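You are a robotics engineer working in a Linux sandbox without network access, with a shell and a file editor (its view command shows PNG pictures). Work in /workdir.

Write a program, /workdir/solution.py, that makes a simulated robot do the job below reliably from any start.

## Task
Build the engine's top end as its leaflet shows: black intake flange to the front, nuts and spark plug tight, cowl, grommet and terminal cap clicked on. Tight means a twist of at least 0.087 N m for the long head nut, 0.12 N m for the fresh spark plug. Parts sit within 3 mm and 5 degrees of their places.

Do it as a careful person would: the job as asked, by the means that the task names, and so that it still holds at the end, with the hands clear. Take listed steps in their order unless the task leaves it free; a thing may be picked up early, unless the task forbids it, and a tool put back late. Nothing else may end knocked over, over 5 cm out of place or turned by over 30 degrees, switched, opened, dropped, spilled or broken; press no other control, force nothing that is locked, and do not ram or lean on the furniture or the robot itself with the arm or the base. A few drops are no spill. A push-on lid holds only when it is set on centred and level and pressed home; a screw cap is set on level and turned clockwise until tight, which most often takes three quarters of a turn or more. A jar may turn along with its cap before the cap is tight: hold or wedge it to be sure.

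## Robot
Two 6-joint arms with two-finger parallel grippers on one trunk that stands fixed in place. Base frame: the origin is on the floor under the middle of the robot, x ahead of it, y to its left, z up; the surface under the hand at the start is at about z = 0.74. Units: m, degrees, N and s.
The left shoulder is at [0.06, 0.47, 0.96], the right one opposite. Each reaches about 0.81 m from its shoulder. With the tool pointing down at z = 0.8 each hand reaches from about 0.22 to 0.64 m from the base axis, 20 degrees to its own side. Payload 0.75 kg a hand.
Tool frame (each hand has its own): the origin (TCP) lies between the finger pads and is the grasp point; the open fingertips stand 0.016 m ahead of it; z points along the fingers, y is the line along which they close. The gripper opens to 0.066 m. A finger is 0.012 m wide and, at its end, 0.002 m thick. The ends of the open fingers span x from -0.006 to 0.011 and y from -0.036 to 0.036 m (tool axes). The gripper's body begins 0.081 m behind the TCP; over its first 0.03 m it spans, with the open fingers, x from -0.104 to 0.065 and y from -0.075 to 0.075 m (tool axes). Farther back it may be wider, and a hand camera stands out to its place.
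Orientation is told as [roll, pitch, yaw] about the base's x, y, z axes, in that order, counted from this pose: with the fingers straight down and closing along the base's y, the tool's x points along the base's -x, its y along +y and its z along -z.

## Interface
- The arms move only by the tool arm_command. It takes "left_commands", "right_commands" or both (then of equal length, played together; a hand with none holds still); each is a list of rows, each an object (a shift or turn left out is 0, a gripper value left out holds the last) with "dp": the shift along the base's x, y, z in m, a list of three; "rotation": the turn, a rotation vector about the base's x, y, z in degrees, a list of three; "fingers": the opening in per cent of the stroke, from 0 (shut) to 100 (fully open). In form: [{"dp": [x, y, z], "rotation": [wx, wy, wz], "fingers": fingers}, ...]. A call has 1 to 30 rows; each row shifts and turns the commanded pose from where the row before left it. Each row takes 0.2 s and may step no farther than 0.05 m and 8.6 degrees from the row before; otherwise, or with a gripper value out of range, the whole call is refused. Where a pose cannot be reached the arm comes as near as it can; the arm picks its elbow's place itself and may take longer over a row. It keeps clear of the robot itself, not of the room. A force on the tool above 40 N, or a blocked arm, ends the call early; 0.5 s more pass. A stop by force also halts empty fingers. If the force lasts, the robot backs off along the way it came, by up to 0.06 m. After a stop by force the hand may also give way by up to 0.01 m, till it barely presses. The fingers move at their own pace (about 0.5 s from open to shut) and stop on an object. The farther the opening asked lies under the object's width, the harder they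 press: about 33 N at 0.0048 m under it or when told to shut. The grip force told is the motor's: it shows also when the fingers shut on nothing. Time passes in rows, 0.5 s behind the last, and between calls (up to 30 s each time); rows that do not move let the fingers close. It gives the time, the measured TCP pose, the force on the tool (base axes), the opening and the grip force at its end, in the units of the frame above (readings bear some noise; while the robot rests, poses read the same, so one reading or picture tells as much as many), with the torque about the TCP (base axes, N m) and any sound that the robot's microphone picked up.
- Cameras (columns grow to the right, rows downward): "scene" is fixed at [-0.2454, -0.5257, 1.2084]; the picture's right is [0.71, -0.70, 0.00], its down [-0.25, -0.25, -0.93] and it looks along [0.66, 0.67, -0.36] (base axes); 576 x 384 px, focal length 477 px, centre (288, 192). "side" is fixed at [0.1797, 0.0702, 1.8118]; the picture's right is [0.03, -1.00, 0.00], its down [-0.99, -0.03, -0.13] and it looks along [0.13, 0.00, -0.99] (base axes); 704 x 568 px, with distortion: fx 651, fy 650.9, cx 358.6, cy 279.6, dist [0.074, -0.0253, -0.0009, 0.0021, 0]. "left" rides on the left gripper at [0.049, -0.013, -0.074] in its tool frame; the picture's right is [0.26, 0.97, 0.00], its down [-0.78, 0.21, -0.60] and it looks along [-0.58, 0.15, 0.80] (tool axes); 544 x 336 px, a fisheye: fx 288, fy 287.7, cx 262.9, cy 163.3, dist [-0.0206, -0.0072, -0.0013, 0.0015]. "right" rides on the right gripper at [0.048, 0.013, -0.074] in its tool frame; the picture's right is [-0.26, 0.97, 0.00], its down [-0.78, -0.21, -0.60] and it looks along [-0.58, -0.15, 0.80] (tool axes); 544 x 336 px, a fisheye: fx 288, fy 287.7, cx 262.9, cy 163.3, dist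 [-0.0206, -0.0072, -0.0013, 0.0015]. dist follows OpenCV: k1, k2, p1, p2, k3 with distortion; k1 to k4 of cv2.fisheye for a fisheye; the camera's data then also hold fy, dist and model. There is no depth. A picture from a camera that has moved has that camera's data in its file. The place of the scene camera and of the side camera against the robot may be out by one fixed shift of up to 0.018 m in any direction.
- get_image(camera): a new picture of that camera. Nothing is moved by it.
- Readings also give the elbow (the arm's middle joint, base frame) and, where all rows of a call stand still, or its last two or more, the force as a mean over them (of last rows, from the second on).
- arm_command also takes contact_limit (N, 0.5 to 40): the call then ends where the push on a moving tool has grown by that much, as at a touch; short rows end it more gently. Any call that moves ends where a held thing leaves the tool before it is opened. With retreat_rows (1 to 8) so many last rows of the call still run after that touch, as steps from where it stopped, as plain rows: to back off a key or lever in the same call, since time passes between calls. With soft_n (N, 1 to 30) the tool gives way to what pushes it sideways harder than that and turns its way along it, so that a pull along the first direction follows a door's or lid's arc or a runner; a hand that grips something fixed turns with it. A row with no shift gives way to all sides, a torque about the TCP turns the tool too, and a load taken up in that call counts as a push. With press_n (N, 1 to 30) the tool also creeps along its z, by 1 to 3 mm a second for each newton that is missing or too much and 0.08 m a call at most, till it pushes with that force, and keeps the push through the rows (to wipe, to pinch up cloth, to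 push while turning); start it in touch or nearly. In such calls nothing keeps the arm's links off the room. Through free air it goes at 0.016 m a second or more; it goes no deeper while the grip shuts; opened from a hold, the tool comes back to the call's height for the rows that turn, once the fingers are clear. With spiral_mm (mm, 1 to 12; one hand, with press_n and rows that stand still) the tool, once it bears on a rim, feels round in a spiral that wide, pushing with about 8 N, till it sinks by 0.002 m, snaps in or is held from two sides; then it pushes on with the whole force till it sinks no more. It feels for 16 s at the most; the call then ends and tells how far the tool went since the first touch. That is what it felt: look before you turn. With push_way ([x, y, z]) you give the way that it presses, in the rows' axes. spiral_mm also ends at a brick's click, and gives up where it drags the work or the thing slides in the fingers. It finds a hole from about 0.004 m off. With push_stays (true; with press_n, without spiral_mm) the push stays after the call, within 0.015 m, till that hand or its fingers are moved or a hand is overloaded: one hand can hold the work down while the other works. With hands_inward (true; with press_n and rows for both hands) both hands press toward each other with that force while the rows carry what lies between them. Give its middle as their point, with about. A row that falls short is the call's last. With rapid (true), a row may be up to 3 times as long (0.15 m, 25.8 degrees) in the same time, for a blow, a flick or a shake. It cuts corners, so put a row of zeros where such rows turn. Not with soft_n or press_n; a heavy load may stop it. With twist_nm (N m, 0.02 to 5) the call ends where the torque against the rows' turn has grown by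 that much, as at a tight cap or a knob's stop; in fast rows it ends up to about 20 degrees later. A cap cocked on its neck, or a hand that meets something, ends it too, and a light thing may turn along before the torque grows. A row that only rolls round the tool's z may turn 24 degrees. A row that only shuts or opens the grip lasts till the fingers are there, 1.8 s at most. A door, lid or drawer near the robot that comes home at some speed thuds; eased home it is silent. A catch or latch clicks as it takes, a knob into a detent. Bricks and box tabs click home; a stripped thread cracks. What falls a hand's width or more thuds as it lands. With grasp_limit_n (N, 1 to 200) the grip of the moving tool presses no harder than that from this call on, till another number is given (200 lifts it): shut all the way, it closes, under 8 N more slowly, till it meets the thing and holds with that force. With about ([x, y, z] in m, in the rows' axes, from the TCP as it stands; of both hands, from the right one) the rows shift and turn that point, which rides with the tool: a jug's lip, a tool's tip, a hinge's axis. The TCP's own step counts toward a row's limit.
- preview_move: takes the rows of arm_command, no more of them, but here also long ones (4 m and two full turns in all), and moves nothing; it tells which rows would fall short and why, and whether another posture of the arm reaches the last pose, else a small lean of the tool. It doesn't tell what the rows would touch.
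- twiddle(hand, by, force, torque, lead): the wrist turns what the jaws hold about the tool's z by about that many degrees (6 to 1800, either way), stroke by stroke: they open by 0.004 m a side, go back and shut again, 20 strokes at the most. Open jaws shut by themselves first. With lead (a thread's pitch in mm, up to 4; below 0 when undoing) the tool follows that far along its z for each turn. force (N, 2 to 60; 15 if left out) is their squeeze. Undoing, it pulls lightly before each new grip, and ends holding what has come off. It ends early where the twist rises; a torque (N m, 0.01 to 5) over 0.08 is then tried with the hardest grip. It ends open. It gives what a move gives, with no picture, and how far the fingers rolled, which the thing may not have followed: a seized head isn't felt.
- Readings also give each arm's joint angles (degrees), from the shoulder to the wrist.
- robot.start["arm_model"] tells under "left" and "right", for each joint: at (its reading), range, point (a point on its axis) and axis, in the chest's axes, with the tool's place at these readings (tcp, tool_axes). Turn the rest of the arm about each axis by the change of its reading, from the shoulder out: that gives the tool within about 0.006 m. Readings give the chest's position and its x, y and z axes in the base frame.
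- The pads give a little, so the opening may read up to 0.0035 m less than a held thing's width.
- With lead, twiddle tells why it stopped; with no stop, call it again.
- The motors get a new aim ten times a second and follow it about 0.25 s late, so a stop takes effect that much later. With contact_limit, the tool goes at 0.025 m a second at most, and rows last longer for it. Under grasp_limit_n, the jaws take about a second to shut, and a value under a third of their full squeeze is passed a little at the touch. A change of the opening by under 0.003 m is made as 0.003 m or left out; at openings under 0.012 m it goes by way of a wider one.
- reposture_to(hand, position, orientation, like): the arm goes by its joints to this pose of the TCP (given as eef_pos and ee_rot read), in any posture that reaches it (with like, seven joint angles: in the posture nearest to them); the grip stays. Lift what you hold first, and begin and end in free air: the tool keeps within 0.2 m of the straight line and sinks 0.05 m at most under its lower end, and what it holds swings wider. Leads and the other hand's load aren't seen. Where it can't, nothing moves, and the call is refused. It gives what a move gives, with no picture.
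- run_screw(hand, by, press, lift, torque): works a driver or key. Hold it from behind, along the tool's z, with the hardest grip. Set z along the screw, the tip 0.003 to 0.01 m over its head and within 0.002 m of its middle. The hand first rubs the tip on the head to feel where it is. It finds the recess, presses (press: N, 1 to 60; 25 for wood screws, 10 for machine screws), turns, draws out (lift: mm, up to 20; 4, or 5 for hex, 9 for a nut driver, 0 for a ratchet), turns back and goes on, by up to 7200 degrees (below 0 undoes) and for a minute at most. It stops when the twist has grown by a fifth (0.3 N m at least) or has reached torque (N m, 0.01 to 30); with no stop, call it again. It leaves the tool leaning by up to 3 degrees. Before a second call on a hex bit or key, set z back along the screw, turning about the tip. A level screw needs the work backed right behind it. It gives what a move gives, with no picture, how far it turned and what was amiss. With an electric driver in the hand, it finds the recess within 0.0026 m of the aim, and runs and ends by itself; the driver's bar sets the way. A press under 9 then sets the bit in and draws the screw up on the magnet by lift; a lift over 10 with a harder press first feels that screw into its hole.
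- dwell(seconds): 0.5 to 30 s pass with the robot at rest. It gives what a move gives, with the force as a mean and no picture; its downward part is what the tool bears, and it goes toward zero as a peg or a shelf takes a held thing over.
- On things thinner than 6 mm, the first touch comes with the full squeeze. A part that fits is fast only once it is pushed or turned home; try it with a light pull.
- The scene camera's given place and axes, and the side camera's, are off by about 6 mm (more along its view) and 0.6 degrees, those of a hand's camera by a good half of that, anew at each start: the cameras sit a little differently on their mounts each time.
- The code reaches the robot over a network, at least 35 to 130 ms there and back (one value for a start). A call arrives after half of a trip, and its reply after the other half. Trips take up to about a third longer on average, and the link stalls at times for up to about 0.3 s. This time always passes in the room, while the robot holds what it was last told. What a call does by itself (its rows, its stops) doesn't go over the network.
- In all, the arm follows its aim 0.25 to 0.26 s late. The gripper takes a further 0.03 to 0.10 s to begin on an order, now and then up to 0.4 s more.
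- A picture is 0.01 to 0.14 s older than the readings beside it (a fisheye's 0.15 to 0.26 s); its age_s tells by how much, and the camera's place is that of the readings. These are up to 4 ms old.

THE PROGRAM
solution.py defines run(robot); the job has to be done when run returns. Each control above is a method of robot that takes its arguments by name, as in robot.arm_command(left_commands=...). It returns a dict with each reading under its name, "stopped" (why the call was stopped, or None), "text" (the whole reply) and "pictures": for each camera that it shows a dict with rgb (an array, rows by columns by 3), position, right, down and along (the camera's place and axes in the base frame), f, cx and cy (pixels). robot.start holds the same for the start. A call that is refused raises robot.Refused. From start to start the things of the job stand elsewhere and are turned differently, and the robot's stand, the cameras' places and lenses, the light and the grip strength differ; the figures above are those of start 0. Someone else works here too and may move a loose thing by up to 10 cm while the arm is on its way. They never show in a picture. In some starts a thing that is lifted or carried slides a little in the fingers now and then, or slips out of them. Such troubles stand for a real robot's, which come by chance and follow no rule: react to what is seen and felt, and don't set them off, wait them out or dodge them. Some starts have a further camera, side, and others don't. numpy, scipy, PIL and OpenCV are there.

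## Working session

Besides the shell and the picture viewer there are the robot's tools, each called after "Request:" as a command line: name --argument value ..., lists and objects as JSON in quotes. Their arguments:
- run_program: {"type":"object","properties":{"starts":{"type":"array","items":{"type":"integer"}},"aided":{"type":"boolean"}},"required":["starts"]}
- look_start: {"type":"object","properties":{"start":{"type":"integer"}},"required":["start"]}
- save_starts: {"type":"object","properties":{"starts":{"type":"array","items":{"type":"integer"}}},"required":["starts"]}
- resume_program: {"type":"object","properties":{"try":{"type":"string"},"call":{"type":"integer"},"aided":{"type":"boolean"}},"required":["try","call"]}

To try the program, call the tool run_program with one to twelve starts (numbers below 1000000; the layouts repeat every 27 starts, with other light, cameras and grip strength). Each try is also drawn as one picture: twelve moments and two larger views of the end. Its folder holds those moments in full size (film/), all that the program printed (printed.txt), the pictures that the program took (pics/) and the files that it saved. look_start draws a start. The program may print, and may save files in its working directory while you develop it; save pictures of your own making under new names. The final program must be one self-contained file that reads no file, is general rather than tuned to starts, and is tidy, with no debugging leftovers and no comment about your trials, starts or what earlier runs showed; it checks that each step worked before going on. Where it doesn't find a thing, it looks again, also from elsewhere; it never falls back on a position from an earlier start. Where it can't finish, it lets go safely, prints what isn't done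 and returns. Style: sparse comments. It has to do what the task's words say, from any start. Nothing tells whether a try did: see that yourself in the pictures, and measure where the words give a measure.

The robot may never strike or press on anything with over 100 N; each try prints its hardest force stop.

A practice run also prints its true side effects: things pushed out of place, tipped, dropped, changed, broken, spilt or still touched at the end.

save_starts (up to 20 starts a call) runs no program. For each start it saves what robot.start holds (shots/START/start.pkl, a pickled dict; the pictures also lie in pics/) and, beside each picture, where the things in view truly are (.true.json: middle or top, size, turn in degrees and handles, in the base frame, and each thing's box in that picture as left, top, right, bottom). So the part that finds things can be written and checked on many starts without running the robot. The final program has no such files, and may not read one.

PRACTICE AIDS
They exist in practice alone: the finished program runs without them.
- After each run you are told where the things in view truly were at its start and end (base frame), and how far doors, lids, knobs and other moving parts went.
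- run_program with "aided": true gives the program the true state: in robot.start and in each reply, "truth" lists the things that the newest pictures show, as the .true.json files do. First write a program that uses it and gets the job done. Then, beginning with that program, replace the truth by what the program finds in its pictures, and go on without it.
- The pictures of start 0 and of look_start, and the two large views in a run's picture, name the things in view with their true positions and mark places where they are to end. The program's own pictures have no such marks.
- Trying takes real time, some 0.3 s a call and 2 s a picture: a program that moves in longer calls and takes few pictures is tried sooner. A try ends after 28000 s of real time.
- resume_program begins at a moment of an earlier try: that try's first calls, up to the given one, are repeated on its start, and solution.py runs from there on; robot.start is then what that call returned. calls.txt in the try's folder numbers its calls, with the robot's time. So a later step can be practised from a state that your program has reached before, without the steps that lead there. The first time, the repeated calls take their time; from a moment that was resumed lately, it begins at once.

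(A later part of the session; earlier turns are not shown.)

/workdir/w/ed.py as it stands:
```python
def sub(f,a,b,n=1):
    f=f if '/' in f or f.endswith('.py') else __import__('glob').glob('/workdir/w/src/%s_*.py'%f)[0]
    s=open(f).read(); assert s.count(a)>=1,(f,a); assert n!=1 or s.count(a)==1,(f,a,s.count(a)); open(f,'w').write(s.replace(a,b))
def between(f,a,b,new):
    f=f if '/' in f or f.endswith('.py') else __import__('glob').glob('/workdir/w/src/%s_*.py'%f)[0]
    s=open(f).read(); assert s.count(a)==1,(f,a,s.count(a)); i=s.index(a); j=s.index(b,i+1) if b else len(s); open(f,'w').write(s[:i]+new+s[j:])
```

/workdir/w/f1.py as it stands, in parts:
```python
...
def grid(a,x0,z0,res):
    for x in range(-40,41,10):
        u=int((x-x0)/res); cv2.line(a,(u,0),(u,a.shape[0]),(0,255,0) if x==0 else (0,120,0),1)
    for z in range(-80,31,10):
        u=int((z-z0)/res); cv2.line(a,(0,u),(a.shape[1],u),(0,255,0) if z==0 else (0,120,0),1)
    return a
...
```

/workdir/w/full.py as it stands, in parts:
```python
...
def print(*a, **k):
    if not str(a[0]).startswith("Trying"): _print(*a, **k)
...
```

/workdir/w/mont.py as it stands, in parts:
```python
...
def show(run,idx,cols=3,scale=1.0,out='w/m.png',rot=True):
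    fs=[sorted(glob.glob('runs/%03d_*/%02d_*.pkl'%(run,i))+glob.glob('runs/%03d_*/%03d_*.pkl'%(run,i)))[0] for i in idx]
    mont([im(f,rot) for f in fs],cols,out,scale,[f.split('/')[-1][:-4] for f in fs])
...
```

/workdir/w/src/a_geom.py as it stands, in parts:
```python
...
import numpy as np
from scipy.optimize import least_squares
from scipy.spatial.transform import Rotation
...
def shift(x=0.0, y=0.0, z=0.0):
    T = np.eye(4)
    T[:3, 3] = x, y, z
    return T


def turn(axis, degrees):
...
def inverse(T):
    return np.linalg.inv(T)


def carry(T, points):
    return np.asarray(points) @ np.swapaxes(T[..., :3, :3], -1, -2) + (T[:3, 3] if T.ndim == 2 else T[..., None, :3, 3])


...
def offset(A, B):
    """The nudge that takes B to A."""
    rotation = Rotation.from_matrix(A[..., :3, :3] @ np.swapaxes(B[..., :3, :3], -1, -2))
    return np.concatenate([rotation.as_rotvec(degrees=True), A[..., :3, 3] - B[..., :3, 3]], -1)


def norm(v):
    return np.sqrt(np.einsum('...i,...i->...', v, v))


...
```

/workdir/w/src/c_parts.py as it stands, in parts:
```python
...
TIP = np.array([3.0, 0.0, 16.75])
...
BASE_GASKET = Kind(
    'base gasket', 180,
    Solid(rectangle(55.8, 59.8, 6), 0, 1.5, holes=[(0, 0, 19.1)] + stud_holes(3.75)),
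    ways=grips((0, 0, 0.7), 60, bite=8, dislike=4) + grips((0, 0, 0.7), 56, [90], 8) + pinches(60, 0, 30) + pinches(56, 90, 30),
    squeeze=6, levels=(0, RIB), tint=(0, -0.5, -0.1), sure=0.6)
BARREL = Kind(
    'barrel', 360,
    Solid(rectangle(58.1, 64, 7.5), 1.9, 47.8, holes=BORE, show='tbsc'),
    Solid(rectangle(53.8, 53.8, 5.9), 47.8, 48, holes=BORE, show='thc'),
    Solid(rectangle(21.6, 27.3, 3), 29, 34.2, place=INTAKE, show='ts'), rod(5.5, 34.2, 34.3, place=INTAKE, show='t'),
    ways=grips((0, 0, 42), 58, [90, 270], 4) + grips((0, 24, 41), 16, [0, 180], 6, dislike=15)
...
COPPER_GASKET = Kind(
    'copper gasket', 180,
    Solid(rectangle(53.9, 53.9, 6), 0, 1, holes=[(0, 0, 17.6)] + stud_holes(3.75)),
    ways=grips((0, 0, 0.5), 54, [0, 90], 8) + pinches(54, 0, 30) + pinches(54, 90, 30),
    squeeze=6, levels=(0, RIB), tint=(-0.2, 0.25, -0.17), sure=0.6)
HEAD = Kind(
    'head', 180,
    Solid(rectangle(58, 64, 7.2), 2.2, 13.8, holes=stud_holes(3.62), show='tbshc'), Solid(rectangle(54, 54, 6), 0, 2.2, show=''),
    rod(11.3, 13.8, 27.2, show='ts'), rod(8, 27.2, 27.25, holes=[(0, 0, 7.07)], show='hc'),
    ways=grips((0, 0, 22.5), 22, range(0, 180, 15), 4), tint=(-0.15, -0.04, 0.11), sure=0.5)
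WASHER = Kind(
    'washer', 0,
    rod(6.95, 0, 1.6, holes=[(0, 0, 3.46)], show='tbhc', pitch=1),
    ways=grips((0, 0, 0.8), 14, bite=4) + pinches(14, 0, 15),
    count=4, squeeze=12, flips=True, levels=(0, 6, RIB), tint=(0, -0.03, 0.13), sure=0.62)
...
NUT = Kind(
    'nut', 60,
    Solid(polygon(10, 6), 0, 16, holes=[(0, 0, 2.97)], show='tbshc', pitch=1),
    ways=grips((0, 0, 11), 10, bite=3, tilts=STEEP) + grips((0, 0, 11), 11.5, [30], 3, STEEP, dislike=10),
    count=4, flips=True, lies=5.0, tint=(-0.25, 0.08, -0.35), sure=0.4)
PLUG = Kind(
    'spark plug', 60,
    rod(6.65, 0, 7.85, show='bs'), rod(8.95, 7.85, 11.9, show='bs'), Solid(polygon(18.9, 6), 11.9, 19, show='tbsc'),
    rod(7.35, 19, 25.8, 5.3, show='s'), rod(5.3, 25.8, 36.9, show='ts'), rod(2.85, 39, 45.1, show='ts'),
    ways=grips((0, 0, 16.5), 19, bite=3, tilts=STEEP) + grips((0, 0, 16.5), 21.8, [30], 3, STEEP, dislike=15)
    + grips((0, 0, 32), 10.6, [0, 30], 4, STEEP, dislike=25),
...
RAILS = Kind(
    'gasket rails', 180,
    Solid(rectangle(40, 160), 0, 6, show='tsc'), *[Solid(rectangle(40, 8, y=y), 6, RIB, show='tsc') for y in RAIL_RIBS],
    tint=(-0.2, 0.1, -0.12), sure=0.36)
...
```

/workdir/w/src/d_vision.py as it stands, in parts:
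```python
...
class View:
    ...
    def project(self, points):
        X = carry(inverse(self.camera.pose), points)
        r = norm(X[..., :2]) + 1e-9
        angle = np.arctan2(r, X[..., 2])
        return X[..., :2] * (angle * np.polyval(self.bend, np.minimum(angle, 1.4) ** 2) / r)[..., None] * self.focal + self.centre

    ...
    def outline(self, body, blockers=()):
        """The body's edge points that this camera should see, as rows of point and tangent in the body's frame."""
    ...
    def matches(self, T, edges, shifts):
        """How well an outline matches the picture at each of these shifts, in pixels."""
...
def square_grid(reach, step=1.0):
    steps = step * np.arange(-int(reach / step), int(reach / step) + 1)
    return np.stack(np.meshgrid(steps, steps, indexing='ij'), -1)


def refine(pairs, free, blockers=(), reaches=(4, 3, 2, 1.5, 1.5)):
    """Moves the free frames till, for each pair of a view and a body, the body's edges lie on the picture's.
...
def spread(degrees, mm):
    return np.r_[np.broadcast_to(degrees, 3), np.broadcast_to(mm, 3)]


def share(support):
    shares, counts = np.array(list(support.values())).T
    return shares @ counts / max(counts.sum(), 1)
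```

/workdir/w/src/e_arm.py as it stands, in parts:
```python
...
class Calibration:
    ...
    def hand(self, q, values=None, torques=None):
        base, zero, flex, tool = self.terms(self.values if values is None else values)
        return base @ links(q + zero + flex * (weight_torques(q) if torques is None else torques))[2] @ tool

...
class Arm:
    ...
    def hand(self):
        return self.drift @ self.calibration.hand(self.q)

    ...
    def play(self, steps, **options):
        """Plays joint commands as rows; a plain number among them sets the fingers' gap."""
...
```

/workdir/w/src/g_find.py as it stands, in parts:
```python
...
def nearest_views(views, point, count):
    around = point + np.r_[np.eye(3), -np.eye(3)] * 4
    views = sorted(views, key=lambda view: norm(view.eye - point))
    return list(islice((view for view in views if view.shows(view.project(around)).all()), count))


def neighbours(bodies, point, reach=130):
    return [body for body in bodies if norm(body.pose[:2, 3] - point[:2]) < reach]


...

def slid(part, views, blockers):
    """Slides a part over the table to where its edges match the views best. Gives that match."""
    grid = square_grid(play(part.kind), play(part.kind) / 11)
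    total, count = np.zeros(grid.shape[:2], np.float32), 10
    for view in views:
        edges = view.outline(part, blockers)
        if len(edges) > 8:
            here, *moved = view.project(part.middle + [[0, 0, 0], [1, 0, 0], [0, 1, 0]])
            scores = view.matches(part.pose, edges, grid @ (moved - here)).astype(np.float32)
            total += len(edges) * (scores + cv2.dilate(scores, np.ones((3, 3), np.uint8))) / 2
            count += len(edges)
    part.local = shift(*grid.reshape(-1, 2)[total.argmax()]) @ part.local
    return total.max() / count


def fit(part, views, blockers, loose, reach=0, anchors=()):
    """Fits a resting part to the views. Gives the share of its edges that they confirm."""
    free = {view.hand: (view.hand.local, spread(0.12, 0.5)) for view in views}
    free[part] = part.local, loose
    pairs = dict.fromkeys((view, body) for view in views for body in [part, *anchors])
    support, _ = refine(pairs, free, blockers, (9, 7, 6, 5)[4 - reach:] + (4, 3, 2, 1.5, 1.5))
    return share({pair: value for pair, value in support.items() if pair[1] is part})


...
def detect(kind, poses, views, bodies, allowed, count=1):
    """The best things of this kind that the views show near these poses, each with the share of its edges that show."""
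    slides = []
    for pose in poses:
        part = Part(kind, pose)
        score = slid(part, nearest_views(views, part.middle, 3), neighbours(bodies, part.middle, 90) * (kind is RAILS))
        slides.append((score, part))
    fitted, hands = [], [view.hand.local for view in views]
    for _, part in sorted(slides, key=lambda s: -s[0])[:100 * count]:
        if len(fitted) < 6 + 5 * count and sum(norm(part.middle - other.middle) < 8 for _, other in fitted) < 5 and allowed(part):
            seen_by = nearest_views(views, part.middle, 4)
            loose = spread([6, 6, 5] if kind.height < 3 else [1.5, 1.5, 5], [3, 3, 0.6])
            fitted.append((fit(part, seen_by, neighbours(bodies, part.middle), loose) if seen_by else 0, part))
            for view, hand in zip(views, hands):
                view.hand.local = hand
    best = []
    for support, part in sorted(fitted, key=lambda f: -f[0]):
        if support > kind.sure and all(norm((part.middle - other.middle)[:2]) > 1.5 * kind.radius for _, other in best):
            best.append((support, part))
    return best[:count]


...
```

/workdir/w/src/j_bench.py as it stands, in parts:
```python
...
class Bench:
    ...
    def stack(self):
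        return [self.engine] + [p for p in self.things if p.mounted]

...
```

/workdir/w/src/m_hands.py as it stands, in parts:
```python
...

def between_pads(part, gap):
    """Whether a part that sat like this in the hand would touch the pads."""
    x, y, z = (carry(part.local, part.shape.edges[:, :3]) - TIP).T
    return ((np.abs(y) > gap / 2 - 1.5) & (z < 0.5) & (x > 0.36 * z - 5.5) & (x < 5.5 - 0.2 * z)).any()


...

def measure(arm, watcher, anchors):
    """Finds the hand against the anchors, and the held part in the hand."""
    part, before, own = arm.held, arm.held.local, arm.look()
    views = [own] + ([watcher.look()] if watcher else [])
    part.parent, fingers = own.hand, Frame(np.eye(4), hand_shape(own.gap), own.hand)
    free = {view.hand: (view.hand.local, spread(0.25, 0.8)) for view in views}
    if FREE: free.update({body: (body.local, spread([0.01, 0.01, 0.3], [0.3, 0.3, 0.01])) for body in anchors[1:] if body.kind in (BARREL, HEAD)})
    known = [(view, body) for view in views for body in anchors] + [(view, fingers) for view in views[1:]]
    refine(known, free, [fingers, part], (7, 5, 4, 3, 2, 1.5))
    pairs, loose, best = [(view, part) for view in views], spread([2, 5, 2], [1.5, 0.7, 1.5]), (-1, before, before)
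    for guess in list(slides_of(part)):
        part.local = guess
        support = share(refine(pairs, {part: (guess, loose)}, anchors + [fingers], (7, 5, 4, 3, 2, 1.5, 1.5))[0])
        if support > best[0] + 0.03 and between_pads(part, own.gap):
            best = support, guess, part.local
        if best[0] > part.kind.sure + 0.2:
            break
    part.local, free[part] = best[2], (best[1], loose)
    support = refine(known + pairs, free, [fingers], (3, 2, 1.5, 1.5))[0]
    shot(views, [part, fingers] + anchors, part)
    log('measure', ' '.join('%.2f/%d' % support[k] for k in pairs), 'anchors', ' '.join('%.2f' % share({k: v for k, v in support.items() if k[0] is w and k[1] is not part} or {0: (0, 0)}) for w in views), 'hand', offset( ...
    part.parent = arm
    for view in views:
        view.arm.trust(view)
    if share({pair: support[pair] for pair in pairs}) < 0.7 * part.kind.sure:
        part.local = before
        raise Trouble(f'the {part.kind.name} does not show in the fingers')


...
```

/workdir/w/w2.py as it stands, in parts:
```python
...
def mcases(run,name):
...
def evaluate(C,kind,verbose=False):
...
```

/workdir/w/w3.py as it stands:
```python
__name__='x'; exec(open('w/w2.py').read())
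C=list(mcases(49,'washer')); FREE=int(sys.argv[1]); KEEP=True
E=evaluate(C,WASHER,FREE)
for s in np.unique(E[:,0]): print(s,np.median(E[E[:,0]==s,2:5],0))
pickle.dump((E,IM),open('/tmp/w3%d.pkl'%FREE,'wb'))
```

View /workdir/w/m.png

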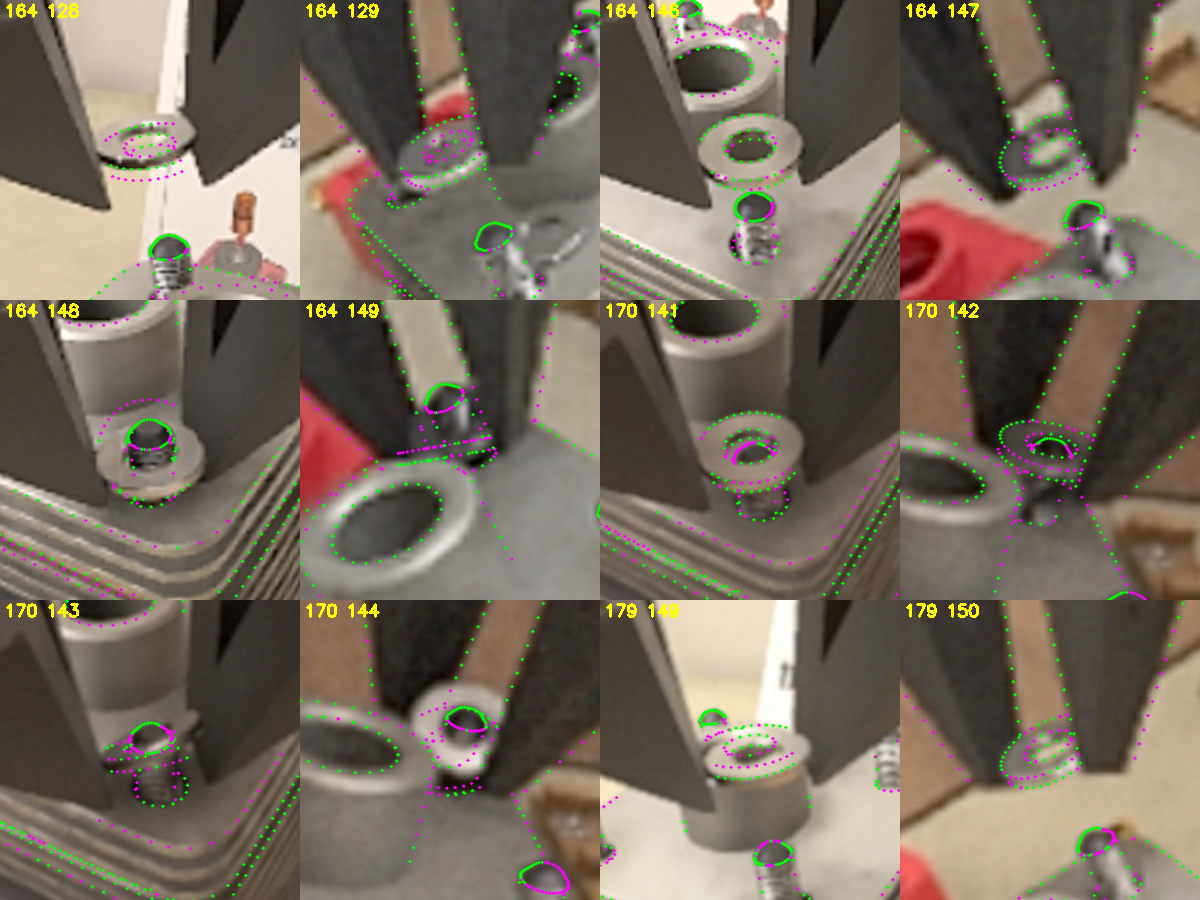

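```bash
cd /workdir; python - <<'E'
import sys; sys.path.insert(0,'w')
from ed import *
between('g','def slid(','def fit(part','''def box_grid(step, *reaches):
    return np.stack(np.meshgrid(*[square_grid(reach, step)[0, :, 1] for reach in reaches], indexing='ij'), -1)


def slid(part, views, blockers, grid, lenient=0.0):
    """Shifts a part to the point of this grid where its edges match the views best. Gives that match."""
    total, count, axes = np.zeros(grid.shape[:3]) - 1e-6 * norm(grid), 10, (part.pose @ inverse(part.local))[:3, :3]
    for view in views:
        edges = view.outline(part, blockers)
        if len(edges) > 8:
            here, *moved = view.project(part.middle + np.r_[np.zeros((1, 3)), axes.T])
            scores = view.matches(part.pose, edges, grid @ (moved - here))
            total += len(edges) * (scores + lenient * (maximum_filter(scores, 3) - scores))
            count += len(edges)
    part.local = shift(*grid.reshape(-1, 3)[total.argmax()]) @ part.local
    return total.max() / count


def search(part, views, blockers, guesses, grid, loose):
    """Finds a part near one of these poses, the nearer to the first the likelier. Gives the share of its edges that show."""
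    pairs, reaches = [(view, part) for view in views], (7, 5, 4, 3) * (part.kind is not WASHER) + (2, 2, 1.5, 1.5)

    def doubt():
        return norm(offset(part.local, guesses[0]) / spread(600, 150))

    def fitted(guess):
        part.local = guess
        support = share(refine(pairs, {part: (guess, loose)}, blockers, reaches)[0])
        return support - doubt(), support, part.local

    def moved(guess):
        part.local = guess
        return slid(part, views, blockers, grid) - doubt() / 2, part.local
    fits = [fitted(guesses[0])]
    if fits[0][0] < part.kind.sure + 0.2:
        fits += [fitted(pose) for _, pose in sorted(map(moved, guesses), key=lambda m: -m[0])[:5]]
    _, support, part.local = max(fits, key=lambda f: f[0] - (part.parent is not None and not between_pads(part.shape, f[2], views[0].gap)))
    return support


''')
sub('g','''        score = slid(part, nearest_views(views, part.middle, 3), neighbours(bodies, part.middle, 90) * (kind is RAILS))
''','''        score = slid(part, nearest_views(views, part.middle, 3), neighbours(bodies, part.middle, 90) * (kind is RAILS), grid, 0.5)
''')
sub('g','''    slides = []
''','''    slides, grid = [], box_grid(play(kind) / 11.01, play(kind), play(kind), 0)
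''')
sub('a','from scipy.optimize','from scipy.ndimage import maximum_filter\nfrom scipy.optimize')
between('m','def between_pads','def measure','''def between_pads(shape, grip, gap):
    """Whether a shape that sat like this in the hand would touch the pads."""
    x, y, z = (carry(grip, shape.edges[:, :3]) - TIP).T
    return ((np.abs(y) > gap / 2 - 1.5) & (z < 0.5) & (x > 0.36 * z - 5.5) & (x < 5.5 - 0.2 * z)).any()


def swivels(part):
    """A held part's pose in the hand, and the poses that it may have turned to."""
    pivot = shift(*TIP - [0, 0, 3])
    tilts = pivot @ turn('y', sorted(range(-48, 49, 6), key=abs)) @ inverse(pivot)
    return np.concatenate([tilts @ part.local @ turn('z', yaw) for yaw in ((0, 30) if part.kind.period == 60 else (0,))])


def register(views, anchors, blockers, fingers=None):
    """Finds the hands of these views against the anchors. Barrel and head have some play on the studs while these show."""
    free = {view.hand: (view.hand.local, spread(0.25, 0.8)) for view in views}
    kinds = [getattr(body, 'kind', None) for body in anchors]
    if NUT not in kinds and len(views) > 1:
        free.update({body: (body.local, spread([0.01, 0.01, 0.3], [0.3, 0.3, 0.01])) for body, kind in zip(anchors, kinds) if kind in (BARREL, HEAD)})
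    pairs = [(view, body) for view in views for body in anchors] + [(view, fingers) for view in views[1:] if fingers]
    refine(pairs, free, blockers, (7, 5, 4, 3, 2, 1.5))
    return pairs, free


''')
between('m','''    free = {view.hand: (view.hand.local, spread(0.25, 0.8)) for view in views}
    if FREE''','''    support = refine(known + pairs''','''    known, free = register(views, anchors, [fingers, part], fingers)
    pairs, loose, reach = [(view, part) for view in views], spread([2, 5, 2], [1.5, 0.7, 1.5]), 3 + part.kind.radius / 3
    search(part, views, anchors + [fingers], swivels(part), box_grid(reach / 14, reach, 0.8, reach), loose)
    free[part] = part.local, loose
''')
sub('m','[fingers], (3, 2, 1.5, 1.5))[0]','[fingers], (2, 1.5, 1.5))[0]')
E
cat > w/w8.py <<'E'
__name__='x'; exec(open('w/w2.py').read())
for k in (NUT,PLUG,HEAD,BARREL,COPPER_GASKET,BASE_GASKET):
    C=list(mcases(49,k.name)); t=time.time(); print(k.name); E=evaluate(C,k,k is not BARREL); print('%.1f s each'%((time.time()-t)/len(E)))
E
export OMP_NUM_THREADS=1; python w/w8.py >/tmp/a0 2>&1 & time python w/w3.py 1; wait; cat /tmp/a0
```

```text
162 113 [ 1.3  2.1 -1.4] lean 14/15 0.87/53 0.41/56 
167 122 [ 2.4  1.3 -2.3] lean 21/13 0.74/57 0.72/54 
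167 153 [ 1.9  1.2 -2.6] lean 24/19 0.68/56 0.50/38 
170 166 [ 1.3  1.2 -1.3] lean 4/45 0.46/48 0.33/36 BAD
170 168 [ 4.3  2.6 -3. ] lean 100/24 0.35/54 0.61/33 
170 170 [ 3.9  1.7 -5.4] lean 81/39 0.29/49 0.44/45 BAD
170 172 [ 2.8  2.4 -4. ] lean 90/31 0.37/54 0.39/46 BAD
76 xy rms 1.15 med 0.53 >1.5: 7 z -0.51 sd 0.94 lean rms 13.3 bad 3.0
162.0 [ 0.5   0.2  -0.26]
164.0 [ 0.38  0.21 -0.32]
167.0 [ 0.13 -0.11 -0.39]
170.0 [ 0.46  0.06 -0.3 ]
179.0 [ 0.15 -0.22 -0.07]
nut
162 274 [-0.3  2.  -0.3] lean 2/0 0.61/69 0.55/110 
162 276 [-0.3  2.2 -0.5] lean 27/28 0.89/93 0.56/111 
162 280 [0.4 1.7 0.2] lean 1/0 0.81/103 0.53/118 
53 xy rms 0.79 med 0.53 >1.5: 3 z -0.18 sd 0.35 lean rms 1.3 bad 0.0
0.4 s each
spark plug
162 306 [0.3 1.6 0.7] lean 0/1 0.67/87 0.64/111 
10 xy rms 1.13 med 1.16 >1.5: 1 z 1.06 sd 0.24 lean rms 1.0 bad 0.0
0.5 s each
head
21 xy rms 0.76 med 0.58 >1.5: 0 z -0.05 sd 0.54 lean rms 0.5 bad 0.0
0.5 s each
barrel
32 xy rms 3.17 med 3.11 >1.5: 32 z 0.55 sd 0.87 lean rms 1.2 bad 0.0
0.6 s each
copper gasket
173 110 [-0.  -1.3 -1.5] lean 2/7 0.31/173 0.24/154 BAD
173 112 [ 0.9 -2.4 -4.7] lean 6/9 0.26/151 0.38/111 BAD
173 134 [-1.5  0.5  1.2] lean 2/0 0.66/170 0.62/199 
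173 136 [-2.4  0.6  1.5] lean 3/0 0.49/171 0.48/199 
173 138 [-3.3 -0.2  1.5] lean 4/1 0.58/171 0.56/200 
173 140 [-2.6  0.8  1.7] lean 3/1 0.53/170 0.52/198 
173 142 [-3.2  0.   2.2] lean 4/1 0.58/169 0.51/199 
173 144 [1.7 0.1 0.1] lean 1/2 0.37/161 0.67/192 
44 xy rms 1.15 med 0.53 >1.5: 7 z 0.17 sd 0.98 lean rms 1.2 bad 2.0
0.5 s each
base gasket
173 61 [-2.7  0.8  2.3] lean 2/1 0.57/122 0.66/135 
30 xy rms 0.64 med 0.34 >1.5: 1 z 0.08 sd 0.53 lean rms 0.5 bad 0.0
0.4 s each
real	0m40.627s
user	0m40.088s
sys	0m0.212s
```

```bash
cd /workdir; wc -l w/src/*.py w/full.py w/build.sh; cat w/build.sh; cat w/full.py
```

```text
   135 w/src/a_geom.py
   134 w/src/b_solid.py
   213 w/src/c_parts.py
   200 w/src/d_vision.py
   229 w/src/e_arm.py
   136 w/src/f_room.py
   201 w/src/g_find.py
   123 w/src/h_start.py
   157 w/src/j_bench.py
    92 w/src/k_plan.py
   280 w/src/m_hands.py
   167 w/src/n_run.py
    33 w/full.py
     5 w/build.sh
  2105 total
#!/bin/bash
# build.sh [exp file]: dev build; without an argument the final program
cd /workdir; cat w/src/[a-y]_*.py > solution.py
if [ -n "$1" ]; then cat w/devhook.py "$@" >> solution.py; fi
python -c "import ast;ast.parse(open('solution.py').read())"


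RESUME = os.path.exists('/workdir/w/resume.txt') and open('/workdir/w/resume.txt').read().split()
UPTO, LIMIT = 16, 4200
_print = print
def print(*a, **k):
    if not str(a[0]).startswith("Trying"): _print(*a, **k)
_deliver, _secure = Job.deliver, Job.secure
def deliver(self, seat):
    DEV['k'] = DEV.get('k', 0) + 1
    log('=== deliver', self.seats.index(seat), seat.kind.name, 't=%.0f' % self.rig.reply['time_s'], 'real %.0f' % (time.time() - DEV['t0']))
    save(self.bench, 'c%d' % DEV['calls'], self.seats); return _deliver(self, seat)
def secure(self, seat):
    if seat.lead or seat.kind in PRESS_GAP: save(self.bench, 'c%d' % DEV['calls'], self.seats)
    return _secure(self, seat)
Job.deliver, Job.secure = deliver, secure
def run(robot):
    try:
        if RESUME and robot.start['time_s'] > 1:
            job = Job.__new__(Job); job.bench = load(robot, int(RESUME[0]), RESUME[1]); job.rig, job.seats = job.bench.rig, job.bench.seats
        else:
            job = Job(robot); job.get_ready()
        Job.TRIES = 6
        for seat in job.seats[:UPTO]:
            try:
                if not seat.done and time.time() - DEV['t0'] < LIMIT: job.mount(seat)
            except Trouble as trouble:
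                log('STOPPED', trouble)
                if seat.kind not in (WASHER, NUT, GROMMET, BASE_GASKET, COPPER_GASKET): break
        job.stand_clear()
        print('done', sum(s.done for s in job.seats), 't=%.0f' % job.rig.reply['time_s'], 'real %.0f' % (time.time() - DEV['t0']))
    except Exception:
        log(traceback.format_exc()); print(traceback.format_exc()[-700:])
```

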